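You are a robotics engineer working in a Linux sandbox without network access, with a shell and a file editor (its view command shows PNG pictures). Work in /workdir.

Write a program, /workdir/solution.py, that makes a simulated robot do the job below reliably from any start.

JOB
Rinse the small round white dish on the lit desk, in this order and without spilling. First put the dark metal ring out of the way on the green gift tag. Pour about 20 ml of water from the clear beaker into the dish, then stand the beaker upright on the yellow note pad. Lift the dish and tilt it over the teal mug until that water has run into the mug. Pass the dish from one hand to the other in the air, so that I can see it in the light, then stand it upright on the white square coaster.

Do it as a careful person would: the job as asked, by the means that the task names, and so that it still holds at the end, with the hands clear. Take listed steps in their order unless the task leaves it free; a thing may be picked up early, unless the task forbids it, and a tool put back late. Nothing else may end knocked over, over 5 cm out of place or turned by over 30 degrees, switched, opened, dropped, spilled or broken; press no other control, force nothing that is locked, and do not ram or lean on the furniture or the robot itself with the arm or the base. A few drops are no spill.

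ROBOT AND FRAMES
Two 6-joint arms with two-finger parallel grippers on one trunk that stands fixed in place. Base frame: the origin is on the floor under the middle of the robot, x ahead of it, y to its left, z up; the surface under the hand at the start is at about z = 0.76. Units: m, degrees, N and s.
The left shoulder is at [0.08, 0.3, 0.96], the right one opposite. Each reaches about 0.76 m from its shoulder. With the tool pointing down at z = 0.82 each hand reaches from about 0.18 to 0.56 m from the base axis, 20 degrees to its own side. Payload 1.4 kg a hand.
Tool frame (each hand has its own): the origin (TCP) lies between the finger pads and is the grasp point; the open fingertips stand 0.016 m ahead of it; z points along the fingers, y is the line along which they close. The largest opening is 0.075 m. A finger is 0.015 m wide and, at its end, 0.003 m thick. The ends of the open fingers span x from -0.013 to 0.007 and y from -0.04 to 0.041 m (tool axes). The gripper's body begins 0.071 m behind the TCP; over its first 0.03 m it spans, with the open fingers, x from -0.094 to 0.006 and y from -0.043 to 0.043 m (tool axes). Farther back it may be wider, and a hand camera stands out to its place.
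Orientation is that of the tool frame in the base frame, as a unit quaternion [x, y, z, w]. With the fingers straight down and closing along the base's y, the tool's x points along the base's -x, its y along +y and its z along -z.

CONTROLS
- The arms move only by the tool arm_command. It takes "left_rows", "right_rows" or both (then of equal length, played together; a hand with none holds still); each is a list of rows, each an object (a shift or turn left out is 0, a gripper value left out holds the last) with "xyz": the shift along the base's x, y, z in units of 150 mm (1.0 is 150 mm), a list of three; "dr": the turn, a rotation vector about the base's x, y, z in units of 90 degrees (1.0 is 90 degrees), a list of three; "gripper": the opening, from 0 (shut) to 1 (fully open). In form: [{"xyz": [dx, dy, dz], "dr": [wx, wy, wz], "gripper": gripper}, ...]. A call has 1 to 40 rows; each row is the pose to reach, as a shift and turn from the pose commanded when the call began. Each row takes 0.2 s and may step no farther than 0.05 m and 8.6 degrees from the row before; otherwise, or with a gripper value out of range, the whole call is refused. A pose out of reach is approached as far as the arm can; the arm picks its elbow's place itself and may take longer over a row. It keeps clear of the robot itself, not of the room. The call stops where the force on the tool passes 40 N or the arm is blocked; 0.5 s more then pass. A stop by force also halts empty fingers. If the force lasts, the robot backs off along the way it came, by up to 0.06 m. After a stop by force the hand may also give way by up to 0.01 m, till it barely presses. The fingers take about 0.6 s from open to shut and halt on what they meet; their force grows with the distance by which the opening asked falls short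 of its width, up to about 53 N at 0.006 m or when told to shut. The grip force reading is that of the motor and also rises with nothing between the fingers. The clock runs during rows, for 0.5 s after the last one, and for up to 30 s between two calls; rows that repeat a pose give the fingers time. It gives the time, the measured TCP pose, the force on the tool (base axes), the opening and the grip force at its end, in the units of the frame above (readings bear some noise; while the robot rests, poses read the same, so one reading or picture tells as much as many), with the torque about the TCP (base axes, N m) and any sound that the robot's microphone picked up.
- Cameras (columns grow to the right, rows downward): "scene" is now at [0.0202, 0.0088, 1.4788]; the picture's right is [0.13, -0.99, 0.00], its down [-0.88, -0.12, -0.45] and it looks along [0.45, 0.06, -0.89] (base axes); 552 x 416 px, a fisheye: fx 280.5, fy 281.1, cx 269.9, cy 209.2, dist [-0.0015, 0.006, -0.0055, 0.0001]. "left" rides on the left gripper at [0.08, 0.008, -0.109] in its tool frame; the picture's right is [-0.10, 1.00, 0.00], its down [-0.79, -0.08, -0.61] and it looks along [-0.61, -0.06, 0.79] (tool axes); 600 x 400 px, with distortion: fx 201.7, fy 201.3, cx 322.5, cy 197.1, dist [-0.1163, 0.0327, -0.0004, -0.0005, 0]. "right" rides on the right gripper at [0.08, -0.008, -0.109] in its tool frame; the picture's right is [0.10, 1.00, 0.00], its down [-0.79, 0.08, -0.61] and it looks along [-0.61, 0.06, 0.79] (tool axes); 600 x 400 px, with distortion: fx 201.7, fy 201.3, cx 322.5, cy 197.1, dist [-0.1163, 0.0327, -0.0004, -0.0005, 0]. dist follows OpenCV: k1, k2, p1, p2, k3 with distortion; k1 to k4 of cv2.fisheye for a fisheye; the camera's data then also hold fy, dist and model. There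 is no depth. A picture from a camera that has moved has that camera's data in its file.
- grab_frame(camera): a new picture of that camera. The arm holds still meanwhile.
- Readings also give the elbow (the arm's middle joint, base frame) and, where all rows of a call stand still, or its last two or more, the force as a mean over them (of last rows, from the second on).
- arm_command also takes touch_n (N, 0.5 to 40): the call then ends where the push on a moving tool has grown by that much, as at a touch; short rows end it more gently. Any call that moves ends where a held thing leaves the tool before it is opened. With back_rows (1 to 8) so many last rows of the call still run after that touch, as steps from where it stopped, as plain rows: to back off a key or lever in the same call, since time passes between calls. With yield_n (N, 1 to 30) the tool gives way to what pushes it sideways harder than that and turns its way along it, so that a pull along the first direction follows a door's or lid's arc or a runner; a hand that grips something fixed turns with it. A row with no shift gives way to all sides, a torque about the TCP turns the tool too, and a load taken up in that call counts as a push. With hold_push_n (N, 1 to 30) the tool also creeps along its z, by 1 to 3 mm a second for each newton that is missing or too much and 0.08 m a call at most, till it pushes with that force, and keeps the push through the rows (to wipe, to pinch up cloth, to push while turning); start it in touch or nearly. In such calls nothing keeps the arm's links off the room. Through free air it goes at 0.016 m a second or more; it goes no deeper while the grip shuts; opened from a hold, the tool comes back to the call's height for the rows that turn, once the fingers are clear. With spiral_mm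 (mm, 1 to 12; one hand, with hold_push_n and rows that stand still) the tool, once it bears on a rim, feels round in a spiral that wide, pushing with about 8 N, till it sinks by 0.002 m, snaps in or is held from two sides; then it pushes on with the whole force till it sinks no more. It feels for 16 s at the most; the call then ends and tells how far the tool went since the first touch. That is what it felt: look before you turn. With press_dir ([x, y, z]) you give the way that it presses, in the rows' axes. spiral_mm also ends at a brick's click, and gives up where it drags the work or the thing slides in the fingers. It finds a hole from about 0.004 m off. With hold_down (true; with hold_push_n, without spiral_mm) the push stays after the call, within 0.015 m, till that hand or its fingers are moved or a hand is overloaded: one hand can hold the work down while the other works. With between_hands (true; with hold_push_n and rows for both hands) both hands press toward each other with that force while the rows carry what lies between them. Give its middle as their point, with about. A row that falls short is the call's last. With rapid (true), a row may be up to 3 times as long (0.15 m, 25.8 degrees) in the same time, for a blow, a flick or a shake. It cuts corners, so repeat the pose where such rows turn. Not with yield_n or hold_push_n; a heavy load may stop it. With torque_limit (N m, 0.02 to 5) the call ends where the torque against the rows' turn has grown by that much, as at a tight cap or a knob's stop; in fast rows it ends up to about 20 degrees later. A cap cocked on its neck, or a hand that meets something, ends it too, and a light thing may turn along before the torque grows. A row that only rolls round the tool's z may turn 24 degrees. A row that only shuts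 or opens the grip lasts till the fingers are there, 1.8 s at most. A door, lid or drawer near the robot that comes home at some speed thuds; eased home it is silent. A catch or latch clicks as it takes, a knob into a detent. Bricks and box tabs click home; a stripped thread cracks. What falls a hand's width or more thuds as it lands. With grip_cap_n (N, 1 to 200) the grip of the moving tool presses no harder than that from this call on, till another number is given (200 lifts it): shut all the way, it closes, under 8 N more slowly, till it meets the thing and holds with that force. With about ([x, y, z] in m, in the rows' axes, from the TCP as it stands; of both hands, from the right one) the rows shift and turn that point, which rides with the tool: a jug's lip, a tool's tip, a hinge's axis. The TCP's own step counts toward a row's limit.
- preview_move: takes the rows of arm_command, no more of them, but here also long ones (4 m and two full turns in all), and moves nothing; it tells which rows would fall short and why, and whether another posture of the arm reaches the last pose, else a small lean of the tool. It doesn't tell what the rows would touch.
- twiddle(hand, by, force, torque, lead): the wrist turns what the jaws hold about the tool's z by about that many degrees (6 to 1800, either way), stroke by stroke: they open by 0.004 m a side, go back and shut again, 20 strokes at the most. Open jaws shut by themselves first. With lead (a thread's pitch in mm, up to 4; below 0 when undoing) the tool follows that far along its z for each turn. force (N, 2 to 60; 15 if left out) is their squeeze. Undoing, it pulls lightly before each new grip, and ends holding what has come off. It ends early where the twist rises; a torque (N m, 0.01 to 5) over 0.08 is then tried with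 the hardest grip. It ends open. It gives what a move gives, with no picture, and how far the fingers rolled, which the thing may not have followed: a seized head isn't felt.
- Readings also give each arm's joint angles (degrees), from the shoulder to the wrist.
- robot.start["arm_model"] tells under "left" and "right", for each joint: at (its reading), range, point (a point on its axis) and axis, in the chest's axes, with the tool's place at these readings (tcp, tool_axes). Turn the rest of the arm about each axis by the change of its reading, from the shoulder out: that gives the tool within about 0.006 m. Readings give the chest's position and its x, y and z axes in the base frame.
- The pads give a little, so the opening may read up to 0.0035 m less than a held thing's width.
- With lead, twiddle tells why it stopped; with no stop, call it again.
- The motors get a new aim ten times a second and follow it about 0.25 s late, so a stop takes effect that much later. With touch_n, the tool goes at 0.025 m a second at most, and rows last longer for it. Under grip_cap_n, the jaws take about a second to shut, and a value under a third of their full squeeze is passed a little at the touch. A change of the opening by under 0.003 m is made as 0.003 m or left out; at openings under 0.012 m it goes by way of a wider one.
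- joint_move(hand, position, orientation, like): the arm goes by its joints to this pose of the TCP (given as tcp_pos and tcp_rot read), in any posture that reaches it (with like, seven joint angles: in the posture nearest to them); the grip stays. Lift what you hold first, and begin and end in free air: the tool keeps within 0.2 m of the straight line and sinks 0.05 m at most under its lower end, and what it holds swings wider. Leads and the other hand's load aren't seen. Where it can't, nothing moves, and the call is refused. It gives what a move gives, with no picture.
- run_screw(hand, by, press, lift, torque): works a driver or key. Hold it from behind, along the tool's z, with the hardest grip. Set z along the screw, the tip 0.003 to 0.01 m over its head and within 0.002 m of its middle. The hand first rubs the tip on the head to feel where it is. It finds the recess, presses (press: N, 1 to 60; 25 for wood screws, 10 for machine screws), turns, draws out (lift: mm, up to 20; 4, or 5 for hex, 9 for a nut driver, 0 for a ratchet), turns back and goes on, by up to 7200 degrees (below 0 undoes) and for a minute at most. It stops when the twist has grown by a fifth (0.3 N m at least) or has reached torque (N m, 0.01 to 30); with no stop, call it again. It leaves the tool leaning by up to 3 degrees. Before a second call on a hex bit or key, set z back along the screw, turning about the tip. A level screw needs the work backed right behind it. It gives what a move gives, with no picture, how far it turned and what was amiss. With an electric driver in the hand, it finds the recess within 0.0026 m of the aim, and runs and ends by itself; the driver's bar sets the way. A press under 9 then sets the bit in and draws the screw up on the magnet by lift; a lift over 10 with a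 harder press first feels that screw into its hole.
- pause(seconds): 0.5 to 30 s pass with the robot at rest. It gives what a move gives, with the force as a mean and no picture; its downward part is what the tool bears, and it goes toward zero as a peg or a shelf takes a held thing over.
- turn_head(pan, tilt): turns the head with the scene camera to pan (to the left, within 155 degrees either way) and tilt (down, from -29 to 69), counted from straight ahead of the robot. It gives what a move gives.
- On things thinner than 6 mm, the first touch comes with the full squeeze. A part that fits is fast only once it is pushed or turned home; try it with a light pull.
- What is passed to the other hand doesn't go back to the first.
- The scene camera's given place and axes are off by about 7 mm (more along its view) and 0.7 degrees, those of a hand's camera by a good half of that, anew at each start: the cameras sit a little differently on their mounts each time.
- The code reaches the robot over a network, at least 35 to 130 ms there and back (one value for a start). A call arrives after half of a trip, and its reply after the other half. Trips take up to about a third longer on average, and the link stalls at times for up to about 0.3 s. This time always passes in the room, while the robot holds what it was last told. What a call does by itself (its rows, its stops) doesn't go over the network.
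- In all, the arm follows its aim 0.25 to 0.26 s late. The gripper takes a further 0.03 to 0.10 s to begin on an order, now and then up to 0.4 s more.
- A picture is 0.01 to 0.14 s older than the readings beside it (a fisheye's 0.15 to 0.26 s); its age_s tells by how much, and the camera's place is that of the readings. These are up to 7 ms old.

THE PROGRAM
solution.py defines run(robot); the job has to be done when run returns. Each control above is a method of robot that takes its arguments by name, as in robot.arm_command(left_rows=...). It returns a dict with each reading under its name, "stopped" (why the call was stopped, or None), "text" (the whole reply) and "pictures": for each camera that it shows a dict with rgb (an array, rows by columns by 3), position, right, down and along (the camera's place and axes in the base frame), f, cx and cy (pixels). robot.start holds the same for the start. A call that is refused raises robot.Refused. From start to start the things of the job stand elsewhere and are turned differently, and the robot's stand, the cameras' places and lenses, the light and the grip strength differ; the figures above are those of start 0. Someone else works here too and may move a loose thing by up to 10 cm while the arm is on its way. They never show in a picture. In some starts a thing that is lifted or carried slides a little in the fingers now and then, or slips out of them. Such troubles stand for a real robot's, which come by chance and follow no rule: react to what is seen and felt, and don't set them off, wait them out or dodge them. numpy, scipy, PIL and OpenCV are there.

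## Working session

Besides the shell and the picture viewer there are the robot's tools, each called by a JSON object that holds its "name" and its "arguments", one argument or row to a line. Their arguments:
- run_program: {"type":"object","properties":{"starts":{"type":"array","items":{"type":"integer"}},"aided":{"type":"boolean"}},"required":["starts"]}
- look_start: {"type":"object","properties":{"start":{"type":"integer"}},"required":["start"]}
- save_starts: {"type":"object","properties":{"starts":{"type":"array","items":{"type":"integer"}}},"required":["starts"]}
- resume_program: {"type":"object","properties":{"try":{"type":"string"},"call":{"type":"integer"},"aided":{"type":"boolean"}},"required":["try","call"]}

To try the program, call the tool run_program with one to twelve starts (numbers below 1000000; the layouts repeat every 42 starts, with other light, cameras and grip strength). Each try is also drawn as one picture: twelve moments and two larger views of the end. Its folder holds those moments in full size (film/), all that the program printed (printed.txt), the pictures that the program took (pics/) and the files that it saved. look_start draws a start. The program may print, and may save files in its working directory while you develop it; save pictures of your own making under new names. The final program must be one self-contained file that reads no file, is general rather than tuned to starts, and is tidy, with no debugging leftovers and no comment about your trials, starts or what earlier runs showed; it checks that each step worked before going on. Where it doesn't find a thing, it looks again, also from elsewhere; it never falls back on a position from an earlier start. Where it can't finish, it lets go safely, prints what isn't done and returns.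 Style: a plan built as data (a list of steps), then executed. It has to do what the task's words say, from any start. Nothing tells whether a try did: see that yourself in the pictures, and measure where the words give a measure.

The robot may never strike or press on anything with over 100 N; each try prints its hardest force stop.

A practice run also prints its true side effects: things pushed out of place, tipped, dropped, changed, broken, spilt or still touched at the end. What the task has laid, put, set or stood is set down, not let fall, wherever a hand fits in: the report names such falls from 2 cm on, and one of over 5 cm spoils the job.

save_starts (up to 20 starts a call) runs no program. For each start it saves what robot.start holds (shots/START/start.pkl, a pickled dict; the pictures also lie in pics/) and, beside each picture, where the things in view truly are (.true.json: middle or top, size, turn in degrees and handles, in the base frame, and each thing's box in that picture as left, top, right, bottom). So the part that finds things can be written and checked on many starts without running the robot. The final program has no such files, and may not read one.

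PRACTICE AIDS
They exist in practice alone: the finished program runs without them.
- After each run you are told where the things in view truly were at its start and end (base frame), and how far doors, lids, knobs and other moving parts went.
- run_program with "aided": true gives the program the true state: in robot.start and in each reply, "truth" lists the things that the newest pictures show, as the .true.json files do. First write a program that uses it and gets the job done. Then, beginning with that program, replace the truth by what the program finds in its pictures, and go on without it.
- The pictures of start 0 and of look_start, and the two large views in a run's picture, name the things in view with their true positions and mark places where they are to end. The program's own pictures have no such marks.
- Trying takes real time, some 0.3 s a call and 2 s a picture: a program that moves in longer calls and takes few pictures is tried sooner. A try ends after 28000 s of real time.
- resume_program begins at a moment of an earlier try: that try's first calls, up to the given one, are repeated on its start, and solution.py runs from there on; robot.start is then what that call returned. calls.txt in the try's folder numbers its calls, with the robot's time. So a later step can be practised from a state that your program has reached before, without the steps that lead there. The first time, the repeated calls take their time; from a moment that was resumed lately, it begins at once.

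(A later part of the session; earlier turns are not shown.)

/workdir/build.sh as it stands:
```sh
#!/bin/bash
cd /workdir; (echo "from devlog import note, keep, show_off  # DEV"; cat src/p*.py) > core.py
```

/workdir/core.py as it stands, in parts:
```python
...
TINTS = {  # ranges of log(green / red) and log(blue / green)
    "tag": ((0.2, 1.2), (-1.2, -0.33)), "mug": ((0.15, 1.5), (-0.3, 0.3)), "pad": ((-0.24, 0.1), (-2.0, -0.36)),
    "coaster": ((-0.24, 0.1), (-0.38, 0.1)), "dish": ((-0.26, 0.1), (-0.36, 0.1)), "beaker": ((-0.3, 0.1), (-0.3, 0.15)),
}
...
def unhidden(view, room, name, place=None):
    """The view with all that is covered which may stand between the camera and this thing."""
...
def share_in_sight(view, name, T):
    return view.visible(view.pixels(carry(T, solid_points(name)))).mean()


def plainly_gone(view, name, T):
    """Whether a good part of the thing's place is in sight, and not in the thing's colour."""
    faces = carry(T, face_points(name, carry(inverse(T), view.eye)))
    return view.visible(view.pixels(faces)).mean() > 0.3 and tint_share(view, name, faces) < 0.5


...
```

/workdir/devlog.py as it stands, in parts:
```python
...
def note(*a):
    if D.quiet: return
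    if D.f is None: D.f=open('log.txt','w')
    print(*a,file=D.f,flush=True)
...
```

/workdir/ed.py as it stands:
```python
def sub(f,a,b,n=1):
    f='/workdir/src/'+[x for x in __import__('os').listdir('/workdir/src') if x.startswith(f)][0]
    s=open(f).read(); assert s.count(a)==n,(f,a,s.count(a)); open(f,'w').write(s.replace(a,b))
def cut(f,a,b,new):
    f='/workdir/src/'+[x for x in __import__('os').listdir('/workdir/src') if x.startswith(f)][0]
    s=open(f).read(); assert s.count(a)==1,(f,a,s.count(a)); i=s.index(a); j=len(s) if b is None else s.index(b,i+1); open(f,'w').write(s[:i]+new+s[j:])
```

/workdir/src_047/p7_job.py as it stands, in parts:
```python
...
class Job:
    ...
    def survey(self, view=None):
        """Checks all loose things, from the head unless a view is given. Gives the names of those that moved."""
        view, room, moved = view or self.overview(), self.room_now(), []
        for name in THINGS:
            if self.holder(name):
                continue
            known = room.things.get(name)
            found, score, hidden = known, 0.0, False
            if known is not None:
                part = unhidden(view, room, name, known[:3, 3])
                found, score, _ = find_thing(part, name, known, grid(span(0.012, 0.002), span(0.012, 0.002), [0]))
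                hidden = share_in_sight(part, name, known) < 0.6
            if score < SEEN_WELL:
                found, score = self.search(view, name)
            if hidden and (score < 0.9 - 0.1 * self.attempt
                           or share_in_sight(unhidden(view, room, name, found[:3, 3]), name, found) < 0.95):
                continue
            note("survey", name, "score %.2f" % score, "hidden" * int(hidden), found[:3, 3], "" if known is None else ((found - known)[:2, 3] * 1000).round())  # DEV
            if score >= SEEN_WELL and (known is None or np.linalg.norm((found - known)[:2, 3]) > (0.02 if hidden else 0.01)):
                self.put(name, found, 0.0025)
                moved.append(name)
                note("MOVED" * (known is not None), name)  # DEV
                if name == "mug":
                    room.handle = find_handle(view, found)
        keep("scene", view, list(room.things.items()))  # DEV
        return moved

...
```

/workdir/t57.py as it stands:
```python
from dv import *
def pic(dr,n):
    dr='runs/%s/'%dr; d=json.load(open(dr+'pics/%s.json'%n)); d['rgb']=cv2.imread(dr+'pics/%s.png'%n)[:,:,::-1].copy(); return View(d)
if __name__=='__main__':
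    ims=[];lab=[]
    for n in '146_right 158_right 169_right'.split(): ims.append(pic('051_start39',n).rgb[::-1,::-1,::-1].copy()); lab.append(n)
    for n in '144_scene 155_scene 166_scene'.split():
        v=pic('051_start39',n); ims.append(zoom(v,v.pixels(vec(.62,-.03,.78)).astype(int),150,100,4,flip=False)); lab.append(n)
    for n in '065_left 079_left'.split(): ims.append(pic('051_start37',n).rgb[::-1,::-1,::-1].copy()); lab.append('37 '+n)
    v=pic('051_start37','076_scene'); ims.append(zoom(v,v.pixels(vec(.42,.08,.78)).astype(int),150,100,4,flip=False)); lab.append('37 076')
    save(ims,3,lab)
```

```bash
cd /workdir; cat src/p4*; sed -n 1,354p src/p6*
```

```text
# ----------------------------------------------------------------------------
# The arms and what they must keep clear of
# ----------------------------------------------------------------------------

UPPER_ARM, FOREARM, WRIST_LINK, FOREARM_BEND, STRETCHED = 0.264, 0.2522, 0.074, 13.76, 0.512
WRIST_IN_TOOL = vec(-0.044, 0, -0.1663)
JOINT_LOW = vec(-80, -60, 30, -88, 2, -118)  # with a straighter elbow, friction reads as a force that stops the arm
JOINT_HIGH = vec(100, 118, 175, 88, 178, 118)

TRUNK = (vec(-0.15, -0.43, 0.6), vec(0.168, 0.43, 0.895))
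FURNITURE = {  # boxes, from the front right corner of the desk
    "desk": ((-0.008, 0.0, 0.0), (0.55, 1.7, DESK_Z)),
    "knobs": ((-0.04, 0.0, 0.0), (0.0, 1.7, 0.70)),
    "side wall": ((0.195, 0.003, DESK_Z), (0.55, 0.035, 1.3)),
    "switch": ((0.225, 0.03, 0.85), (0.26, 0.05, 0.885)),
    "back wall": ((0.51, -1.0, 0.0), (0.7, 1.7, 2.0)),
    "hutch": ((0.195, 0.0, 1.22), (0.55, 1.7, 2.0)),
    "printer": ((0.255, 0.392, DESK_Z), (0.49, 0.725, 0.912)),
    "tray": ((0.047, 0.445, DESK_Z), (0.26, 0.678, 0.787)),
    "sheet": ((0.16, 0.49, 0.8), (0.26, 0.625, 0.87)),
    "screen": ((0.1, 0.85, DESK_Z), (0.55, 1.7, 1.21)),
    "side table": ((-0.3, -1.2, 0.0), (0.55, -0.1, 0.765)),
    "office things": ((0.0, -1.2, DESK_Z), (0.55, -0.28, 0.86)),
    "files": ((-0.3, -1.2, DESK_Z), (0.55, -0.55, 1.05)),
}


def shoulder(hand):
    return vec(0.06, 0.3 * MIRROR[hand], 0.96)


def arm_frames(hand, q):
    """Tool poses, and points and axes of the six joints, for rows of joint angles."""
    q, side = np.atleast_2d(q), -MIRROR[hand]
    yaw = about(UP, side * q[:, 0])

    def pitched(angle):
        return yaw @ about(EY, angle)

    link = pitched(q[:, 1] + q[:, 2] + q[:, 3])
    R = link @ about(EX, side * (q[:, 4] - 90)) @ about(UP, side * q[:, 5])
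    upper = shoulder(hand) + 0.02 * yaw[:, :, 0]
    elbow = upper + UPPER_ARM * pitched(q[:, 1])[:, :, 2]
    lower = elbow + FOREARM * pitched(q[:, 1] + q[:, 2] - FOREARM_BEND)[:, :, 2]
    wrist = lower + WRIST_LINK * link[:, :, 2]
    points = np.stack([upper - 0.02 * yaw[:, :, 0], upper, elbow, lower, wrist, wrist], 1)
    axes = np.stack([side * yaw[:, :, 2]] + [yaw[:, :, 1]] * 3 + [side * link[:, :, 0], side * R[:, :, 2]], 1)
    return pose(wrist - R @ WRIST_IN_TOOL, R), points, axes


def joints_for(hand, poses):
    """Joint angles for tool poses, and the degrees or mm left to the nearest limit (below 0: out of reach)."""
    poses, side = np.asarray(poses).reshape(-1, 4, 4), -MIRROR[hand]
    R = poses[:, :3, :3]
    wrist = poses[:, :3, 3] + R @ WRIST_IN_TOOL - shoulder(hand)
    yaw = np.degrees(np.arctan2(wrist[:, 1], wrist[:, 0]))
    M = about(UP, -yaw) @ R
    swing = -np.degrees(np.arcsin(np.clip(M[:, 1, 2], -1, 1)))
    pitch = np.arctan2(M[:, 0, 2], M[:, 2, 2]) % (2 * np.pi)
    roll = np.degrees(np.arctan2(M[:, 1, 0], M[:, 1, 1]))
    out = np.hypot(wrist[:, 0], wrist[:, 1]) - 0.02 - WRIST_LINK * np.sin(pitch)
    high = wrist[:, 2] - WRIST_LINK * np.cos(pitch)
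    cosine = (out ** 2 + high ** 2 - UPPER_ARM ** 2 - FOREARM ** 2) / (2 * UPPER_ARM * FOREARM)
    bend = np.arccos(np.clip(cosine, *np.cos(np.radians(vec(JOINT_HIGH[2] - 1, JOINT_LOW[2] + 1) - FOREARM_BEND))))
    lift = np.degrees(np.arctan2(out, high) - np.arctan2(FOREARM * np.sin(bend), UPPER_ARM + FOREARM * np.cos(bend)))
    elbow = np.degrees(bend) + FOREARM_BEND
    q = np.c_[side * yaw, lift, elbow, np.degrees(pitch) - lift - elbow, 90 + side * swing, side * roll]
    slack = np.minimum(q - JOINT_LOW, JOINT_HIGH - q).min(1)
    return q, np.minimum(slack, 1000 * (STRETCHED - np.hypot(out, high)))


def hand_balls(hand, gap):
    """Balls (x, y, z, radius; tool axes) that fill the hand. The fingers' come first."""
    finger = [(0.001, 0.002, 0.012, 0.005), (-0.009, 0.002, 0.011, 0.005), (0.0, 0.004, -0.008, 0.006),
              (-0.024, 0.004, -0.007, 0.006), (-0.004, 0.009, -0.033, 0.011), (-0.024, 0.009, -0.033, 0.011),
              (-0.044, 0.008, -0.033, 0.009), (-0.008, 0.014, -0.056, 0.015), (-0.04, 0.014, -0.056, 0.015),
              (-0.072, 0.012, -0.056, 0.013)]
    balls = [(x, side * (gap / 2 + y), z, r) for x, y, z, r in finger for side in (1, -1)]
    balls += [(x, y, -0.086, 0.018) for x in (-0.01, -0.044, -0.078) for y in (-0.031, 0, 0.031)]
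    balls += [(-0.044, 0, -0.115, 0.035), (-0.044, 0, -0.145, 0.035)]
    balls += [(x, 0, -0.133, 0.013) for x in (0.005, 0.035, 0.06)] + [(0.087, 0.008 * MIRROR[hand], -0.118, 0.021)]
    return np.array(balls)


FINGER_BALLS, TIP_BALLS = 20, 8


def load_balls(name, in_tool):
    foot, top, height = ROUND[name]
    rings = [circle(foot + (top - foot) * s - 0.002, 0.002 + s * (height - 0.004), FULL_TURN[::4])
             for s in np.linspace(0, 1, 2 + int(height / 0.035))]
    points = carry(in_tool, np.vstack(rings))
    return np.c_[points, np.full(len(points), 0.003)]


def arm_balls(hand, q, in_tool):
    """Middles (rows, balls, 3) and radii of the balls that fill an arm, starting with `in_tool`."""
    T, points, axes = arm_frames(hand, q)
    upper, elbow, lower, wrist = (points[:, i] for i in (1, 2, 3, 4))
    knee = elbow + 0.06 * unit(np.cross(lower - elbow, axes[:, 2])) + 0.06 * (lower - elbow)
    links = [(wrist + MIRROR[hand] * out * axes[:, 4], 0.039) for out in (0, 0.04, 0.072)] + [(lower, 0.045), (elbow, 0.055)]
    links += [(knee + (lower - knee) * s, 0.042) for s in (0, 0.2, 0.4, 0.6, 0.8)]
    links += [(upper + (elbow - upper) * s, 0.042) for s in (0.5, 0.75)]
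    middles = np.einsum("kij,nj->kni", T[:, :3, :3], in_tool[:, :3]) + T[:, None, :3, 3]
    return (np.concatenate([middles, np.stack([m for m, _ in links], 1)], 1),
            np.r_[in_tool[:, 3], [r for _, r in links]])


def box_distance(points, low, high):
    beyond = np.maximum(low - points, points - high)
    return np.linalg.norm(np.maximum(beyond, 0), axis=-1) + np.minimum(beyond.max(-1), 0)


def can_distance(points, foot, radius, height):
    local = points - foot
    beyond = np.stack([np.hypot(local[..., 0], local[..., 1]) - radius, np.abs(local[..., 2] - height / 2) - height / 2], -1)
    return np.linalg.norm(np.maximum(beyond, 0), axis=-1) + np.minimum(beyond.max(-1), 0)


class Room:
    """Where the furniture and the things stand, and where each arm is."""

    def __init__(self):
        self.corner = None
        self.things = {}
        self.handle = None
        self.arms = {}
        self.whim = np.zeros(12)  # shifts the liking for poses, so that a new attempt goes another way
        self.leeway = 0.0  # how much closer to the mug, and farther out on a support, a late attempt may go

    def place(self, name):
        return self.things[name][:3, 3].copy()

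    def stands_on(self, name, support):
        if name not in self.things or support not in self.things:
            return False
        off_middle = carry(inverse(self.things[support]), self.place(name))[:2]
        return bool((np.abs(off_middle) < spare_room(name, support) + 0.009 + self.leeway).all())

    def ring_in_dish(self):
        return np.linalg.norm((self.place("dish") - self.place("ring"))[:2]) < 0.02

    def supposing(self, **changes):
        """A copy without the arms and with some things elsewhere (None: lifted off the desk)."""
        other = copy.copy(self)
        other.arms = {}
        other.things = {name: T for name, T in {**self.things, **changes}.items() if T is not None}
        return other

    def clearance(self, hand, q, gap, load=None, target=(), low=False, partner=False):
        """Least distance from the arm and its load to anything else, for rows of joint angles.

        Fingers and load may touch the `target` things; with `low`, fingertips and load may come
        near the desk top; with `partner`, near the other hand.
        """
        balls = hand_balls(hand, gap)
        index = np.arange(len(balls))
        working, lowest = index < FINGER_BALLS, index < TIP_BALLS
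        if load is not None:
            carried = load_balls(*load)
            balls = np.vstack([balls, carried])
            working, lowest = (np.r_[flags, np.ones(len(carried), bool)] for flags in (working, lowest))
        middles, radii = arm_balls(hand, q, balls)
        working, lowest = (np.r_[flags, np.zeros(len(radii) - len(flags), bool)] for flags in (working, lowest))
        distance = box_distance(middles, *TRUNK)
        of_hand = slice(len(balls))
        distance[:, of_hand] = np.minimum(distance[:, of_hand], can_distance(middles[:, of_hand], shoulder(hand) - 0.11 * UP, 0.06, 0.15))
        for name, (near, far) in FURNITURE.items():
            d = box_distance(middles, self.corner + near, self.corner + far)
            distance = np.minimum(distance, d + (lowest * 0.03 if low and name == "desk" else 0))
        for name, T in self.things.items():
            if name in ROUND:
                d = can_distance(middles, T[:3, 3], *ROUND[name][1:])
            elif name == "pad":
                d = box_distance(carry(inverse(T), middles), flat_corners(name)[2] * vec(1, 1, 0), flat_corners(name)[0])
            else:
                continue
            if name == "mug":
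                d = np.minimum(d, self.handle_distance(middles)) + self.leeway
            distance = np.minimum(distance, np.where(working & (name in target), 1.0, d))
        for other, (other_middles, other_radii) in self.arms.items():
            if other != hand:
                squares = (middles ** 2).sum(-1)[..., None] + (other_middles ** 2).sum(-1) - 2 * middles @ other_middles.T
                d = (np.sqrt(np.maximum(squares, 0)) - other_radii).min(-1)
                distance = np.minimum(distance, d + (0.005 if partner else -0.01))
        return (distance - radii).min(1)

    def handle_distance(self, points):
        foot = self.place("mug") + 0.02 * UP
        if self.handle is None:
            return can_distance(points, foot, 0.078, 0.068)
        return np.minimum(*[can_distance(points, foot + r * heading_vec(self.handle), 0.014, 0.068) for r in (0.048, 0.066)])


Way = collections.namedtuple("Way", "cost lack graze tightest path")  # room lacking of what is wanted, and of what is needed
NO_WAY = Way(np.inf, np.inf, np.inf, 0, None)


def first(option):
    return option[0]


def leg_poses(hand, A, B, level):
    """Poses from A to B: on a straight line if `level`, else as the joints turn evenly."""
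    shift, rotation = difference(A, B)
    if level:
        n = int(max(np.linalg.norm(shift) / 0.012, np.linalg.norm(rotation) / 4)) + 1
        shares = np.arange(1, n + 1) / n
        return pose(A[:3, 3] + np.outer(shares, shift), about(rotation, shares) @ A[:3, :3])
    qa, qb = joints_for(hand, [A, B])[0]
    n = int(max(np.linalg.norm(shift) / 0.012, np.abs(qb - qa).max() / 3)) + 1
    return arm_frames(hand, qa + np.outer(np.arange(1, n + 1) / n, qb - qa))[0]


def find_path(room, hand, start, goal, gap, load=None, level=False, wanted=0.03, **near):
    """The best of many ways from start to goal, or None where each of them runs into something."""
    rng = np.random.default_rng(int(1000 * np.abs(room.whim).sum()))
    q_at_ends, slack_at_ends = joints_for(hand, [start, goal])
    at_ends = room.clearance(hand, q_at_ends, gap, load, **near)

    def steps_of(path):
        return np.linalg.norm(np.diff(np.vstack([start[None, :3, 3], path[:, :3, 3]]), axis=0), axis=1)

    def judged(path):
        q, slack = joints_for(hand, path)
        if slack.min() < min(0.0, slack_at_ends.min()) - 1 or np.abs(np.diff(q, axis=0)).max(initial=0) > 25:
            return NO_WAY
        gone = np.cumsum(steps_of(path))
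        needed = np.minimum(wanted, np.minimum(at_ends[0] + 0.25 * gone, at_ends[1] + 0.25 * (gone[-1] - gone)))
        free = room.clearance(hand, q, gap, load, **near)
        lack, graze = np.maximum(needed - free - 0.002, 0), np.maximum(min(at_ends.min(), 0) - free, 0)
        faults = 40 * lack + 200 * graze
        return Way(faults.max() + gone[-1] + 0.002 * len(path), lack.max(), graze.max(), faults.argmax(), path)

    def through(stops):
        if stops and joints_for(hand, stops)[1].min() < 3:
            return NO_WAY
        return judged(np.concatenate([leg_poses(hand, a, b, level) for a, b in zip([start, *stops], [*stops, goal])]))

    def bent(way):
        """The way with a random bulge round its tightest point."""
        last, half = len(way.path) - 1, rng.integers(3, 15)
        begin, end = max(way.tightest - half, -1), min(way.tightest + half, last)
        bulge = np.interp(np.arange(last + 1), (begin, way.tightest, end), (0, 1, 0))
        size = min(0.005 * min(way.tightest - begin, end - way.tightest), 0.015)
        path = shifted(way.path, np.outer(bulge, rng.normal(0, size, 3)))
        return judged(path) if (steps_of(path) < np.maximum(steps_of(way.path) + 0.0005, 0.017)).all() else NO_WAY

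    def drawn_in(T, back, rise):
        inward = unit((shoulder(hand) - T[:3, 3]) * vec(1, 1, 0))
        return shifted(T, back * inward + rise * UP)

    detours = []
    for back, rise in itertools.product((0.0, 0.05, 0.11), (0.04, 0.08, 0.13)):
        a, b = drawn_in(start, back, rise), drawn_in(goal, back, rise)
        detours += [[a], [b], [a, b], [drawn_in(between(start, goal, 0.5), back, rise)]]
    best = through([])
    for _ in range(5):
        if best.lack > 0:
            best = min([best, *map(through, detours)], key=first)
            detours = [[shifted(drawn_in(T, rng.uniform(0, 0.2), rng.uniform(0, 0.2)), rng.normal(0, 0.03, 3))
                        for T in ([start, goal] if i % 3 else [start, between(start, goal, 0.5), goal])] for i in range(40)]
    for _ in range(12):
        if 0.003 < best.lack < np.inf:
            best = min([best] + [bent(best) for _ in range(20)], key=first)
    note("path", hand, at_ends * 1000, "lack %.1f graze %.1f" % (best.lack * 1000, best.graze * 1000)) if best.lack > 0.003 else None  # DEV
    return best.path if best.graze < 0.003 + room.leeway / 2 else None


# ----------------------------------------------------------------------------
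# Where the hands truly are: a Kalman filter over the arms' errors and the things' places
# ----------------------------------------------------------------------------

ARM_ERRORS = (  # usual value and spread
    ((0,) * 6, (0.5, 0.5, 0.5, 1.6, 1.3, 3.2)),  # zero of each joint
    ((0, 0.06, 0.1, 0.3, 0, 0), (0.01, 0.05, 0.1, 0.3, 0.6, 0.6)),  # give of each joint per N m
    ((0,) * 6, (0.6,) * 6),  # gain of each joint
    ((-0.2, -1.2), (0.3, 0.4)),  # lean of the shoulder
    ((0, 0, -0.003), (0.009, 0.008, 0.003)),  # shift of the shoulder
    ((0,) * 6, (0.001,) * 3 + (0.4,) * 3),  # pose of the tool on the wrist
    ((0,) * 6, (0.0014, 0.0014, 0.0011, 0.2, 0.2, 0.22)),  # what holds near one posture only
)
USUAL, SPREAD = (np.concatenate(part) for part in zip(*ARM_ERRORS))
THINGS = ("mug", "dish", "beaker", "ring", "pad", "tag", "coaster")


def error_terms(hand, q, nearness):
< truncated lines 290-346 >
...nd = joints_for(hand, read)[0][0], self.part[hand].stop
        self.fade(slice(end - 6, end), 0.9 * self.nearness(hand, q), SPREAD[-6:])
        self.last_seen[hand] = q

    def put(self, name, place, spread):
        self.fade(self.part[name], 0.0, np.full(2, spread))
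        self.mean[self.part[name]] = place[:2]

    def learn(self, rows, surprise, noise, gate=np.inf):
        """Takes in a measurement, unless it is more than `gate` spreads off what was expected."""
        doubt = rows @ self.covariance @ rows.T + noise
        if surprise @ np.linalg.solve(doubt, surprise) > gate ** 2:
            return False
        gain = self.covariance @ rows.T @ np.linalg.inv(doubt)
        self.mean += gain @ surprise
        self.covariance -= gain @ doubt @ gain.T
        return True


# ----------------------------------------------------------------------------
# Moving a hand and looking with it
# ----------------------------------------------------------------------------

FRICTION_LAG = vec(0.13, 0.58, 0.34, 0.24, 0.24, 0.24)  # degrees by which each joint trails its command
JOINT_GIVE = vec(0.72, 0.72, 0.72, 2.9, 2.9, 2.9)  # degrees per N m
MASS = {"ring": 0.02, "beaker": 0.29, "dish": 0.07}
HELD_GAP = {"ring": (0.028, 0.039), "beaker": (0.062, 0.073), "dish": (0.0005, 0.011)}
BRISK, CAREFUL, SLOW = (0.036, 7.0), (0.018, 4.5), (0.007, 2.5)  # m and degrees a row


class Setback(Exception):
    """Something is not as the step expects it."""


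def paced(hand, stops, pace):
    """Poses along straight legs between the stops, one a row, with a gentle start and end."""
    path = np.concatenate([stops[:1]] + [leg_poses(hand.name, a, b, True) for a, b in zip(stops, stops[1:])])
    joint_steps = np.abs(np.diff(hand.joints(path)[0], axis=0)).max(1)
    steps = [max(np.linalg.norm(shift) / pace[0], np.linalg.norm(rotation) / pace[1], joints / (1.2 * pace[1]), 1e-6)
             for (shift, rotation), joints in zip(map(difference, path[:-1], path[1:]), joint_steps)]
    marks = np.r_[0, np.cumsum(steps)]
    count = int(np.ceil(marks[-1])) + 3
    speeds = np.minimum(np.minimum(np.arange(count) + 1, count - np.arange(count)) / 4, 1)
    places = np.interp(np.cumsum(speeds) / speeds.sum() * marks[-1], marks, np.arange(len(path)))
    legs = np.minimum(places.astype(int), len(path) - 2)
    return np.array([between(path[i], path[i + 1], place - i) for i, place in zip(legs, places)])


class Hand:
    def __init__(self, job, name):
        self.job, self.name = job, name
        self.command, self.unsure_moves, self.bias = self.read, 0, np.zeros(6)
        self.way, self.lead, self.borne = np.zeros(6), np.zeros(6), 0.0
        self.load, self.load_fit, self.near = None, 0.0, None
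        self.given_mount = inverse(self.read) @ View(job.robot.start["pictures"][name]).pose
        self.mount = self.given_mount

    def reading(self, what):
        return self.job.readings[f"{self.name}_{what}"]

    @property
    def read(self):
        return pose(self.reading("tcp_pos"), Rotation.from_quat(self.reading("tcp_rot")).as_matrix())

    @property
    def pose(self):
        return self.job.belief.as_true(self.name, self.read[None])[0]

    @property
    def gap(self):
        return float(self.reading("finger_gap"))

    @property
    def held(self):
        """The pose of what the hand holds."""
        return self.pose @ self.load[1]

    def joints(self, poses):
        return joints_for(self.name, self.job.belief.as_read(self.name, np.reshape(poses, (-1, 4, 4))))

    def balls(self, loaded=True):
        in_tool = hand_balls(self.name, self.gap)
        if self.load and loaded:
            in_tool = np.vstack([in_tool, load_balls(*self.load)])
        middles, radii = arm_balls(self.name, joints_for(self.name, self.pose)[0], in_tool)
        return middles[0], radii

    def send(self, commands, gap=None, **options):
        """Plays commanded poses as rows, cutting steps that are too long."""
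        poses, last = [], self.command
        for T in commands:
            shift, rotation = difference(last, T)
            parts = int(max(np.linalg.norm(shift) / 0.048, np.linalg.norm(rotation) / 8.3)) + 1
            poses += [between(last, T, (k + 1) / parts) for k in range(parts)]
            last = T
        grip = {} if gap is None else {"gripper": float(np.clip(gap / WIDEST, 0, 1))}
        for begin in range(0, len(poses), 40):
            batch = poses[begin:begin + 40]
            rows = [{"xyz": (shift / 0.15).tolist(), "dr": (rotation / 90).tolist(), **grip}
                    for shift, rotation in (difference(self.command, T) for T in batch)]
            reply = self.job.call("arm_command", **{f"{self.name}_rows": rows}, **options)
            self.command, stopped, cut_short = batch[-1], reply["stopped"], "out of reach" in reply["text"]
            if cut_short:
                self.unsure_moves = 2
            if stopped or np.linalg.norm(difference(self.command, self.read)[0]) > (0.025 if cut_short else 0.04):
                note("SHORT", *show_off(self.read, self.command), "q", joints_for(self.name, [self.command, self.read])[0].round(), self.job.readings["text"][:300])  # DEV
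                self.command, self.unsure_moves = self.read, 2
                raise Setback(f"the {self.name} arm was stopped: {stopped or 'it fell short'}")

    def droop(self, q):
        """Degrees by which the joints would give under each kg of the load, for rows of joint angles."""
        if not self.load:
            return np.zeros_like(q)
        T, points, axes = arm_frames(self.name, q)
        middle = T[:, :3] @ self.load[1] @ vec(0, 0, 0.4 * ROUND[self.load[0]][2], 1)
        return JOINT_GIVE * (np.cross(middle[:, None] - points, -9.81 * UP) * axes).sum(-1)

    def drive(self, poses, learn=0.6, bearing=True, **options):
        """Goes through true poses, leading each joint by as much as friction and load hold it back."""
        wanted = np.clip(self.joints(poses)[0], JOINT_LOW + 1, JOINT_HIGH - 1)
        wanted = np.vstack([wanted, wanted[-1]])
        mass = MASS[self.load[0]] if self.load and bearing else 0.0
        start = at = joints_for(self.name, self.read)[0][0]
        commands = []
        for q, droop in zip(wanted, self.droop(wanted)):
            moves = np.abs(q - at) > 0.1
            self.way, at = np.where(moves, np.sign(q - at), self.way), np.where(moves, q, at)
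            self.lead += 0.6 * (self.way * FRICTION_LAG - self.lead)
            self.borne += 0.5 * (mass - self.borne)
            commands.append(q + self.bias + self.lead - self.borne * droop)
        self.send(arm_frames(self.name, np.clip(commands, JOINT_LOW + 0.2, JOINT_HIGH - 0.2))[0], **options)
        if self.unsure_moves and learn:  # a stop leaves the commanded pose unknown; where the arm ends up tells it
            missed = np.concatenate(difference(arm_frames(self.name, wanted[-1])[0][0], self.read))
            self.command, self.unsure_moves, learn = displaced(self.command[None], missed[None])[0], self.unsure_moves - 1, 0
            note("RESYNC", missed)  # DEV
        short = wanted[-1] - joints_for(self.name, self.read)[0][0]
        self.bias = np.clip(self.bias + learn * short * (at != start), -1.5, 1.5)
        note("drive", self.name, self.job.readings["clock"], "to", poses[-1][:3, 3], "off", *show_off(self.pose, poses[-1]), "bias", self.bias.round(2), "gap", self.gap)  # DEV

    def follow(self, path, pace, **options):
        self.drive(paced(self, [self.pose, *path], pace), **options)

    def line(self, goal, pace=CAREFUL, **options):
        self.follow([goal], pace, **options)

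    def settle(self, goal, within=0.0016, tries=2, learn=0.6):
        for _ in range(tries):
            shift, rotation = difference(self.pose, goal)
            if np.linalg.norm(shift) < within and np.linalg.norm(rotation) < 0.8:
                return
            self.line(goal, SLOW, learn=learn)

    def go(self, goal, pace=BRISK, gap=None, level=False, **near):
        """Finds a free way to the goal and takes it."""
        width = self.gap if gap is None else max(gap, self.gap)
        path = find_path(self.job.room_now(), self.name, self.pose, goal, width, self.load, level, **near)
        if path is None:
            raise Setback(f"the {self.name} hand has no free way")
        self.follow(path, pace, gap=gap)

    def grip(self, gap, rows=2, **options):
        self.send([self.command] * rows, gap, **options)
        note("grip", self.name, gap, "->", self.gap, self.reading("finger_force"), self.pose[:3, 3], self.reading("force"))  # DEV

    def close_on(self, name, thing, grip):
        """Shuts the fingers on a thing at this pose. They draw it to the middle between them."""
        self.grip(0)
        if not self.grips(name):
            raise Setback(f"the {self.name} fingers missed the {name}")
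        in_tool = inverse(self.pose) @ thing
        self.load = name, shifted(in_tool, -carry(in_tool, grip[:3, 3])[1] * EY)

    def snapshot(self):
        """A picture, with the tool's read pose when it was taken. A stretched arm is given time to come to rest."""
        if joints_for(self.name, self.read)[0][0, 2] < 42:
            self.job.call("pause", seconds=1)
        view = self.job.picture(self.name)
        return view, view.pose @ inverse(self.given_mount)

    def calibrate(self, views):
        """Finds how the camera sits on the hand, from the open fingers in its pictures."""
        views = [view.copy() for view in views]
        for view in views:
            view.pose = self.given_mount
        outlines = finger_outlines(self.name, self.gap)
        shifts = grid(*[span(0.0135, 0.0015)] * 3)
        scores = sum(search_outline(view, outlines, np.eye(4), shifts) for view in views)
        fingers, fit, _ = fit_outline(views, lambda eye: outlines, pose(shifts[scores.argmax()]), [0.004] * 3 + [0.3] * 3)
        self.mount = inverse(fingers) @ self.given_mount
        note("mount", self.name, (fingers[:3, 3] * 1000).round(1), rotvec_of(fingers[:3, :3]).round(2), "fit %.2f" % fit)  # DEV
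        return fit

    def aimed(self, view, read):
        view.pose = self.job.belief.as_true(self.name, read[None])[0] @ self.mount
        return view

    def look(self, snapshot=None):
        """Takes a picture and learns from the furniture's edges how the hand is truly turned."""
        belief = self.job.belief
        view, self.seen_from = snapshot or self.snapshot()
        belief.arrive(self.name, self.seen_from)
        tool = self.aimed(view, self.seen_from).pose @ inverse(self.mount)
        view.hide_balls(*self.job.other(self).balls(loaded=False))
        if self.load:
            self.check_load(view.copy())
        hide_hand(view, tool, self.name, self.gap)
        bare = unhidden(view, self.job.room_now(), None)
        for name, T in self.job.room.things.items():
            if name in FLAT:
                bare.hide(carry(T, 1.2 * solid_points(name)))
        if self.load:
            bare.hide(carry(tool @ self.load[1], solid_points(self.load[0])), 6)
        rows = belief.terms(self.name, self.seen_from)[0, 3:]
        doubt = max(np.sqrt(np.diag(rows @ belief.covariance @ rows.T).max()), 0.6)
        R, covariance = bare.room_turn(1.5 * doubt)
        belief.learn(rows, rotvec_of(R), 3 * covariance + 0.08 ** 2 * np.eye(3), gate=5)
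        note("look", self.name, "turn", rotvec_of(R).round(2), "sd", np.sqrt(np.diag(covariance)).round(2), "doubt %.1f" % doubt)  # DEV
        self.view = self.aimed(view, self.seen_from)

    def check_load(self, view):
        """Makes sure that the thing is still held, and learns how it lies between the fingers."""
        name, in_tool = self.load
        view.pose = self.mount
        hide_hand(view, pose(), self.name, self.gap, fingers=name != "beaker")
        found, score = find_in_hand(view, name, in_tool)
        keep(self.name + "_held", view, [(name, in_tool, (255, 255, 0)), (name, found)], self)  # DEV
        note("held", self.name, name, "score %.2f" % score, "moved", *show_off(found, in_tool), "gap", self.gap)  # DEV
        if not self.grips(name):
            raise Setback(f"the {name} has left the {self.name} hand")
        self.load, self.load_fit = (name, found), score

    def grips(self, name):
        low, high = HELD_GAP[name]
        return low <= self.gap <= high

    def view_of(self, name, place):
        """The last picture, with all covered that may hide a thing at this place."""
        view = unhidden(self.view, self.job.room_now(), name, place)
        if self.load:
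            view.hide(carry(view.pose @ inverse(self.mount) @ self.load[1], solid_points(self.load[0])))
        return view

    def find(self, name, expected, reach, rise=0.004):
        """Looks for a thing in the last picture, first close to the expected pose. Gives its pose, a score and the covariance."""
        view, best = self.view_of(name, expected[:3, 3]), None
        doubt = (0.008, 0.008, 0.008, 0, 0, 3 * (name in FLAT))
        for half in sorted({min(reach, 0.006), reach}):
            shifts = grid(span(half, 0.0015), span(half, 0.0015), span(rise, 0.004))
            finding = find_thing(view, name, expected, shifts, (-4, 0, 4) if name in FLAT else (0,), doubt)
            if best is None or finding[1] > best[1] + 0.08:
                best = finding
        found, score, covariance = best  # DEV
        keep(self.name + "_" + name, view, [(name, expected, (255, 255, 0)), (name, found)], self)  # DEV
        note("spot", self.name, name, "score %.2f" % score, "off", ((found[:3, 3] - expected[:3, 3]) * 1000).round(1), "sd", None if covariance is None else (np.sqrt(np.diag(covariance)[:3]) * 1000).round(1))  # DEV
        return best

    def spot(self, name, reach=0.021, may_have_moved=True):
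        """Finds a thing near its known place in the last picture, and learns from where it shows."""
        belief, room, view = self.job.belief, self.job.room_now(), self.view
        expected = room.things[name]
        found, score, covariance = self.find(name, expected, reach)
        if score < SEEN_WELL:
            return False
        terms = belief.terms(self.name, self.seen_from)[0]
        lever = found[:3, 3] - (view.pose @ inverse(self.mount))[:3, 3]
        rows = -terms[:3] - np.radians(np.cross(terms[3:].T, lever)).T
        rows[:2, belief.part[name]] += np.eye(2)
        sight = found[:3, 3] - view.eye
        noise = 3 * covariance[:3, :3] + 0.012 ** 2 * np.outer(sight, sight) + 0.0004 ** 2 * np.eye(3)
        if not belief.learn(rows, found[:3, 3] - expected[:3, 3], noise, gate=4):
            if score < SEEN_SURELY or not may_have_moved:
                return False
            note("moved", name)  # DEV
            belief.put(name, expected[:3, 3], 0.03)
            belief.learn(rows, found[:3, 3] - expected[:3, 3], noise)
        room.things[name][:3, :3] = found[:3, :3]
        self.aimed(self.view, self.seen_from)
        return True
```

```bash
cd /workdir; sed -n 1,130p src/p2*; cat t54.py; cat t52.py; cat offl.py; cat final.sh; cat stub.py
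```

```text
# ----------------------------------------------------------------------------
# Pictures and the fitting of outlines
# ----------------------------------------------------------------------------

SHADES = {  # weights of log red, green and blue that make a thing stand out against wood
    "white": (0.0, 0.0, 1.0),
    "pale": (-1.0, 0.0, 1.0),
    "yellow": (-0.35, 1.25, -0.25),
    "green": (-1.0, 1.0, 0.0),
    "dark": (-1.0, 0.0, 0.0),
}


class View:
    """A picture with its lens and the best known pose of its camera."""

    def __init__(self, picture):
        self.rgb = np.ascontiguousarray(picture["rgb"][:, :, :3])
        self.focal = vec(picture["f"], picture.get("fy", picture["f"]))
        self.middle = vec(picture["cx"], picture["cy"])
        self.dist = np.asarray(picture["dist"], float)
        self.fisheye = picture["model"] == "fisheye"
        axes = np.array([picture["right"], picture["down"], picture["along"]], float).T
        self.pose = pose(picture["position"], Rotation.from_matrix(axes).as_matrix())
        self.log = np.log(self.rgb.astype(np.float32) + 12)
        self.clear = np.zeros(self.rgb.shape[:2], np.uint8)
        self.clear[3:-3, 3:-3] = 1
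        self._shades = {}

    @property
    def eye(self):
        return self.pose[:3, 3]

    def lens(self, q):
        """Pixels of points that are given in the camera's axes."""
        d = self.dist
        if self.fisheye:
            r = np.hypot(q[..., 0], q[..., 1]) + 1e-12
            theta = np.arctan2(r, q[..., 2])
            t = theta ** 2
            xy = q[..., :2] * (theta * (1 + t * (d[0] + t * (d[1] + t * (d[2] + t * d[3])))) / r)[..., None]
        else:
            depth = np.maximum(q[..., 2], 0.25 * np.linalg.norm(q, axis=-1) + 1e-9)
            a, b = q[..., 0] / depth, q[..., 1] / depth
            t = a * a + b * b
            k = 1 + t * (d[0] + t * (d[1] + t * d[4]))
            xy = np.stack([a * k + 2 * d[2] * a * b + d[3] * (t + 2 * a * a),
                           b * k + 2 * d[3] * a * b + d[2] * (t + 2 * b * b)], -1)
        return self.middle + self.focal * xy

    def pixels(self, points):
        return self.lens((np.asarray(points, float) - self.eye) @ self.pose[:3, :3])

    def shade(self, name):
        if name not in self._shades:
            self._shades[name] = cv2.GaussianBlur(self.log @ np.float32(SHADES[name]), (0, 0), 0.6)
        return self._shades[name]

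    @staticmethod
    def sample(image, uv):
        flat = np.float32(np.clip(uv, -1e4, 1e4)).reshape(-1, 2)
        padded = np.resize(flat, (-(-len(flat) // 1024), 1024, 2))
        values = cv2.remap(image, padded, None, cv2.INTER_LINEAR, borderMode=cv2.BORDER_REPLICATE)
        return values.reshape((-1,) + image.shape[2:])[:len(flat)].reshape(uv.shape[:-1] + image.shape[2:])

    def visible(self, uv):
        return self.sample(self.clear, uv) > 0

    def hide(self, points, margin=3):
        """Marks the hull of these points as covered."""
        hull = cv2.convexHull(np.int32(np.clip(self.pixels(points), -2000, 2000)))
        cv2.fillConvexPoly(self.clear, hull, 0)
        cv2.polylines(self.clear, [hull], True, 0, 2 * margin + 1)

    def hide_balls(self, middles, radii):
        for middle, radius in zip(middles, radii):
            if (middle - self.eye) @ self.pose[:3, 2] > radius:
                self.hide(middle + circle(radius, 0, np.arange(8) * np.pi / 4) @ self.pose[:3, :3].T, 1)

    def copy(self):
        other = copy.copy(self)
        other.clear = self.clear.copy()
        return other

    def straight_edges(self):
        """For each straight edge: the normal of its plane of sight (camera axes) and its length."""
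        size, f = vec(860, 580), self.focal[0]
        rays = np.c_[(grid(np.arange(size[1]), np.arange(size[0]))[:, ::-1] - size / 2) / f, np.ones(int(size.prod()))]
        uv = self.lens(rays).reshape(int(size[1]), int(size[0]), 2).astype(np.float32)
        grey = np.uint8(255 * np.sqrt(cv2.cvtColor(self.rgb, cv2.COLOR_RGB2GRAY) / 255.0))
        flat = cv2.remap(grey, uv, None, cv2.INTER_CUBIC, borderMode=cv2.BORDER_REPLICATE)
        found = cv2.createLineSegmentDetector().detect(flat)[0]
        ends = np.zeros((0, 2, 2)) if found is None else found.reshape(-1, 2, 2).astype(float)
        rays = np.concatenate([(ends - size / 2) / f, np.ones((len(ends), 2, 1))], -1)
        normals = np.cross(unit(rays[:, 0]), unit(rays[:, 1]))
        lengths = np.linalg.norm(normals, axis=1) * f
        keep = lengths > 12
        if keep.any():
            keep &= self.visible(self.lens(rays.mean(1)))
        return unit(normals[keep]), lengths[keep]

    def room_turn(self, doubt):
        """The turn that makes the furniture's edges run along the base's axes, and how sure it is."""
        normals, lengths = self.straight_edges()
        if len(lengths) < 8:
            return np.eye(3), np.eye(3) * doubt ** 2
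        normals = normals @ self.pose[:3, :3].T
        noise = np.hypot(np.radians(0.25), 0.25 / lengths)
        tries = grid(*[span(min(2.5 * doubt, 10), 2.0)] * 3)
        misses = np.abs(np.einsum("kij,nj->kni", turn(tries), normals)).min(2)
        votes = np.exp(-0.5 * (misses / np.radians(1.2)) ** 2) @ lengths
        best = None
        for start in tries[np.argsort(-votes)[:8]]:
            R = turn(start)
            for width in (3, 2, 1.5, 1, 1, 1, 1):
                n = normals @ R.T
                axis = np.abs(n).argmin(1)
                miss = n[np.arange(len(n)), axis]
                J = np.radians(np.cross(n, np.eye(3)[axis]))
                weight = 1 / (noise * (1 + (miss / (width * noise)) ** 2)) ** 2
                H = (J.T * weight) @ J + np.eye(3) / doubt ** 2
                R = turn(-np.linalg.solve(H, (J.T * weight) @ miss + rotvec_of(R) / doubt ** 2)) @ R
            support = (lengths / (1 + (miss / noise) ** 2)).sum() - 10 * np.sum((rotvec_of(R) / doubt) ** 2)
            if best is None or support > best[0]:
                best = support, R, np.linalg.inv(H)
        return best[1:]


"""Pictures of the filled dish, the emptied dish and the end, for runs of the self-contained file."""
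from dv import *
import sys,os,re
def pic(dr,n):
    d=json.load(open(dr+'pics/%s.json'%n)); d['rgb']=cv2.imread(dr+'pics/%s.png'%n)[:,:,::-1].copy(); return View(d)
ims=[];lab=[]
for a in sys.argv[1:]:
    r,st=map(int,a.split(':')); dr='runs/%03d_start%d/'%(r,st)
    N=sorted(f[:-4] for f in os.listdir(dr+'pics') if f.endswith('png'))[3:]
    dbl=[i for i in range(len(N)-2) if 'scene' in N[i] and 'scene' in N[i+1] and 'scene' not in N[i+2]]
    i=dbl[-1]+2; v=pic(dr,N[i]); h=N[i].split('_')[1]
    tool=v.pose@inverse(nominal_mount(h)); R,_=v.room_turn(4); v.pose=turned_about(v.pose,tool[:3,3],rotvec_of(R))
    best=max((find_thing(v,'dish',pose([x,y,DESK_Z]),grid(span(.027,.003),span(.027,.003),span(.008,.008)),(0,),(.008,.008,.008,0,0,0)) for x in(.42,.47,.52) for y in(.03,-.02,-.07) if np.hypot(x-tool[0,3],y-tool[1,3])<.14),key=lambda f:f[1])
    print(a,N[i],'dish score %.2f pool %.1f ml'%(best[1],pool(v,best[0])))
    ims.append(cv2.resize(topdown(v,best[0][:3,3]+[0,.06,0],0,half=.085,res=.0005),(300,300))); lab.append(a+' filled')
    sc=[k for k in range(i,len(N)) if 'scene' in N[k]]; w=pic(dr,N[sc[1]-1])
    ims.append(cv2.resize(w.rgb[:,100:500,::-1],(300,300))); lab.append('emptied')
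    w=pic(dr,N[-1]); c=w.pixels(best[0][:3,3]+[.08,-.03,0]).astype(int); ims.append(zoom(w,c,150,150,2,flip=False)); lab.append('end')
save(ims,6,lab)
"""Kinematic dry run of the whole plan on mixed layouts."""
from offl import *
import sys, io, contextlib
core.note=core.keep=lambda *a,**k:None
import os
if os.environ.get('OLD'):
    import core_049; core.find_path=core_049.find_path
core.FRICTION_LAG=np.zeros(6); core.JOINT_GIVE=np.zeros(6)
STATES=sorted(glob.glob('runs/04[89]_start*/state_2.pkl')); STATES=[f for f in STATES if int(f.split('start')[1].split('/')[0])%42==33]
BASE=[mock(i) for i in range(36)]
def layout(seed):
    rng=np.random.default_rng(seed)
    if seed>=10**7:
        job=pickle.load(open(STATES[seed//2%len(STATES)],'rb')); job.room_now()
        for n in THINGS: job.put(n,shifted(job.room.things[n],np.r_[rng.normal(0,.0015,2),0]*(n not in('ring','dish'))),.002)
        for h in job.hands: h.bias[:]=0; h.lead[:]=0
        return job,rng
    if seed>=10000:
        job=mock(seed//10000-1)
        for n in THINGS: job.put(n,shifted(job.room.things[n],np.r_[rng.normal(0,.0025,2),0]*(n not in('ring','dish'))),.002)
    while seed<10000:
        job=mock(int(rng.integers(36))); D=job.place('dish'); P={}
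        for n in ('beaker','mug','tag','coaster','pad'):
            b=BASE[rng.integers(36)]; T=b.room_now().things[n].copy(); T[:3,3]+=D-b.place('dish'); T[:2,3]+=rng.normal(0,.006,2)
            if n in FLAT and n!='pad': T[:3,:3]=about(UP,rng.uniform(0,360))
            P[n]=T
        P['dish']=pose(D); hd=rng.uniform(0,360)
        if seed>=1000:
            P['mug'][:3,3]+=rng.uniform(.06,.1)*heading_vec(rng.uniform(0,360)); rel=P['mug'][:3,3]-job.room.corner
            if rel[0]<.03 or rel[1]<.035 or (rel[0]>.15 and rel[1]<.08): continue
        rad={'beaker':.037,'mug':.045,'dish':.043,'tag':.04,'coaster':.055,'pad':.046}
        ok=all(np.hypot(*(P[a]-P[b])[:2,3])>rad[a]+rad[b]+.008 for a,b in itertools.combinations(rad,2))
        hp=P['mug'][:3,3]+.06*heading_vec(hd)
        ok&=all(np.hypot(*(P[a][:3,3]-hp)[:2])>rad[a]+.025 for a in rad if a!='mug')
        ok&=max(P['tag'][0,3]-.71,P['coaster'][0,3]-.73,P['pad'][0,3]-.71)<0
        if ok: break
    if seed<10000:
        for n,T in P.items(): job.put(n,T,.002)
        job.room.handle=hd
    for h in job.hands: job.belief.mean[job.belief.part[h.name]][20:22]=rng.normal(0,.007,2)
    return job,rng
class Refused(Exception): pass
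def dry(seed,verbose=False):
    job,rng=layout(seed); job.robot=NS(Refused=Refused); worst={}; step=['']
    def send(h,commands,gap=None,**o):
        room=job.room_now(); true=job.belief.as_true(h.name,np.array(commands))
        if gap is not None:
            g=gap if gap>0 else {'ring':.033,'beaker':.067,'dish':.003}[h.near]
            job.readings[h.name+'_finger_gap']=g
        tg=tuple(THINGS) ; r=room.supposing(); 
        free=r.clearance(h.name,joints_for(h.name,true)[0],h.gap,h.load,target=tg if not h.load and (h.near or 'let_go' in [f.name for f in __import__('traceback').extract_stack()]) else (h.near,'dish','pad','mug'),low=True).min()
        if free<worst.get(step[0],(1,))[0]:
            f=sys._getframe(); names=[]
            while f: names.append(f.f_code.co_name); f=f.f_back
            worst[step[0]]=(free,'<'.join(names[2:6]))
        P=commands[-1]; h.command=P; P=arm_frames(h.name,joints_for(h.name,P)[0]+rng.normal(0,.15,6)*(np.abs(P-h.read).max()>1e-3))[0][0]
        job.readings[h.name+'_tcp_pos']=P[:3,3]; job.readings[h.name+'_tcp_rot']=Rotation.from_matrix(P[:3,:3]).as_quat(); job.readings['clock']=0
    Hand.send=send
    def look(h,snapshot=None):
        h.view=None; h.load_fit=1
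        if h.load and getattr(h,'jogged',None)!=h.load[0]:
            h.jogged=h.load[0]; s,a={'ring':(.001,1.5),'beaker':(.002,1),'dish':(.002,3)}[h.load[0]]
            h.load=h.load[0],h.load[1]@pose(rng.normal(0,s,3),turn(rng.normal(0,a,3)))
    Hand.look=look; Hand.snapshot=lambda h:(None,None); Hand.calibrate=lambda h,v:1
    def spot(h,name,*a):
        job.belief.mean[job.belief.part[h.name]][20:22]+=rng.normal(0,.0012,2); return True
    Hand.spot=spot; Hand.find=lambda h,n,e,*a:(shifted(e,rng.normal(0,.0015,3)),1,None)
    Job.survey=lambda j,v=None:[]; Job.call=lambda j,*a,**k:None; core.find_everything=lambda j:None
    fill=rng.uniform(112,163); lev=np.interp(fill,[millilitres(x) for x in np.linspace(.01,.1,50)],np.linspace(.01,.1,50))
    core.waterline=lambda *a:0; core.level_of=lambda w:(lev,1); core.pool=lambda v,d:20*(job.dips>0)*(job.holder('dish') is None)
    buf=io.StringIO(); t=time.time(); done=True
    with contextlib.redirect_stdout(buf):
        for st in PLAN[1:] if seed<10**7 else PLAN[3:4]:
            step[0]=st[0]
            if not carry_out(job,*st): done=False; break
    w=min(worst.items(),key=lambda x:x[1][0]); sb=buf.getvalue().splitlines()
    print(seed,'ok' if done else 'FAIL','%.0fs'%(time.time()-t),'worst %.0f mm'%(w[1][0]*1000),w[0][:22],w[1][1],len(sb),sorted(set(sb)),flush=True)
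    if verbose: print(worst)
    return job
if __name__=='__main__':
    for s in range(int(sys.argv[1]),int(sys.argv[2]),2): dry(s)
from dv import *
import devlog, time
from types import SimpleNamespace as NS
def mock(i,rng=None):
    s=start(i); T=truth(i); job=Job(NS(start=s)); D=tpose(T['pin dish'])[:3,3]; job.room.corner=D-[.073,.228,.76]; job.room.corner[2]=0
    job.readings=dict(s)
    for h in job.hands: setpose(job,h,parked(h.name))
    for n in THINGS:
        P=tpose(T[NAMES[n]])
        if n=='mug': P[:3,3]=carry(P,[-.019,0,0]); job.room.handle=T['mug']['yaw']
        if n in ROUND: P=pose(P[:3,3])
        job.put(n,P,.002)
    return job
def setpose(job,h,P):
    P=job.belief.as_read(h.name,P[None])[0]; job.readings[h.name+'_tcp_pos']=P[:3,3]; job.readings[h.name+'_tcp_rot']=Rotation.from_matrix(P[:3,:3]).as_quat()
if __name__=='__main__':
  for i in range(30):
    job=mock(i); L=[]; core.note=lambda *a:L.append(a); t=time.time(); out='%2d'%i
    for pl,n,sup in((plan_ring,'ring','tag'),(plan_beaker,'beaker','pad')):
        try:
            h,g=pl(job); c,th=best_set_down(h,job.room_now().supposing(**{n:None}),n,inverse(g),sup); g0=pose(R=about(UP,-heading_of(g[:3,2])))@g
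            out+=' | %s %-5s pitch %2.0f z %.3f head %4.0f pick %.2f put %.2f off %4.1f head %4.0f'%(n,h.name,-np.degrees(np.arcsin(g[2,2])),g[2,3],heading_of(g[:3,2]),best_pick(h,job.room,n,g0)[0],c,np.hypot(*th[:2,3])*1000,heading_of((th@g)[:3,2]))
            job.put(n,pose(job.place(sup)+th[:3,3]),.002)
        except Setback as e: out+=' | '+str(e)
    print(out,'%.1fs'%(time.time()-t))
#!/bin/bash
cd /workdir; ./build.sh; grep -v '# DEV$' core.py | cat -s > v/final_raw.py
python - <<'P'
import re
s=open('/workdir/core.py').read()
s=''.join(l for l in s.splitlines(True) if not l.rstrip().endswith('# DEV'))
s=re.sub(r'\n\n\n+(    def )',r'\n\n\1',s); s=re.sub(r'\n{4,}','\n\n\n',s)
open('/workdir/final.py','w').write(s)
P
python -c "import final" && wc -l final.py
import sys; sys.path.insert(0,'/workdir')
from devrun import *
def run(robot): play(robot)
```

```bash
cd /workdir; cp src/p7_job.py /tmp/p7_old.py; python - <<'P'
from ed import *
sub('p7','''            note("survey", name, "score %.2f" % score, "hidden" * int(hidden), found[:3, 3], "" if known is None else ((found - known)[:2, 3] * 1000).round())  # DEV''',
'''            note("survey", name, "score %.2f" % score, "hidden" * int(hidden), found[:3, 3], "" if known is None else ((found - known)[:2, 3] * 1000).round(), "" if known is None else "sight %.2f %.2f gone %d" % (share_in_sight(part, name, known), share_in_sight(unhidden(view, room, name, found[:3, 3]), name, found), name in TINTS and plainly_gone(part, name, known)))  # DEV''')
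P
./build.sh; (python t59.py 0 8 > o0.txt &  python t59.py 8 16 > o1.txt; wait); cat o0.txt o1.txt | cut -c1-220; grep -h "survey" runs/04[0-9]_*/log.txt | awk '{print $2, $4}' | python -c "
import sys,collections,numpy as np
d=collections.defaultdict(list)
for l in sys.stdin:
    a=l.split()
    try: d[a[0]].append(float(a[1]))
    except: pass
for k,v in d.items(): print(k,len(v),np.percentile(v,[1,5,25,50,75]))
"; grep -h -B1 "MOVED" runs/0[34]*/log.txt | grep survey | cut -c1-110 | head -60
```

```text
0 end True
1 166 ['tag'] False ['tag score 0.66  [0.7129 0.1176 0.76  ] [18. 22.] sight 0.75 0.75 gone 0'] 6
1 end False
2 end True
3 end True
4 end True
5 199 ['tag'] False ['tag score 0.69  [0.7134 0.1163 0.76  ] [18. 24.] sight 0.75 0.50 gone 0'] 7
5 end False
6 end True
7 166 ['tag'] False ['tag score 0.63  [0.7124 0.1175 0.76  ] [16. 22.] sight 0.75 0.75 gone 0'] 8
7 end False
8 end True
9 end True
10 end True
11 end True
12 end True
13 166 ['tag'] False ['tag score 0.54  [0.7127 0.1171 0.76  ] [17. 23.] sight 0.75 0.75 gone 0'] 7
13 end False
14 185 ['tag'] False ['tag score 0.47  [0.7122 0.1161 0.76  ] [12. 23.] sight 0.75 0.75 gone 0'] 9
14 end False
15 end True
mug 548 [0.64   0.68   0.74   0.79   0.8125]
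dish 430 [0.58 0.65 1.   1.   1.  ]
beaker 458 [0.72 0.75 0.81 0.88 0.95]
pad 394 [0.76 0.87 0.97 1.   1.03]
coaster 512 [0.88   0.9555 1.     1.     1.    ]
ring 452 [0.87 0.9  0.96 1.   1.  ]
tag 437 [0.63 0.98 1.   1.   1.  ]
survey ring score 1.00  [ 0.7157 -0.0133  0.761 ] [23. 17.]
survey mug score 0.97  [ 0.5102 -0.1698  0.76  ] [-23.  95.]
survey mug score 0.71  [ 0.4991 -0.0772  0.76  ] [52. 64.]
survey mug score 0.70  [ 0.4521 -0.2428  0.76  ] [58. 24.]
survey mug score 0.86  [ 0.4888 -0.0571  0.76  ] [37. 61.]
```

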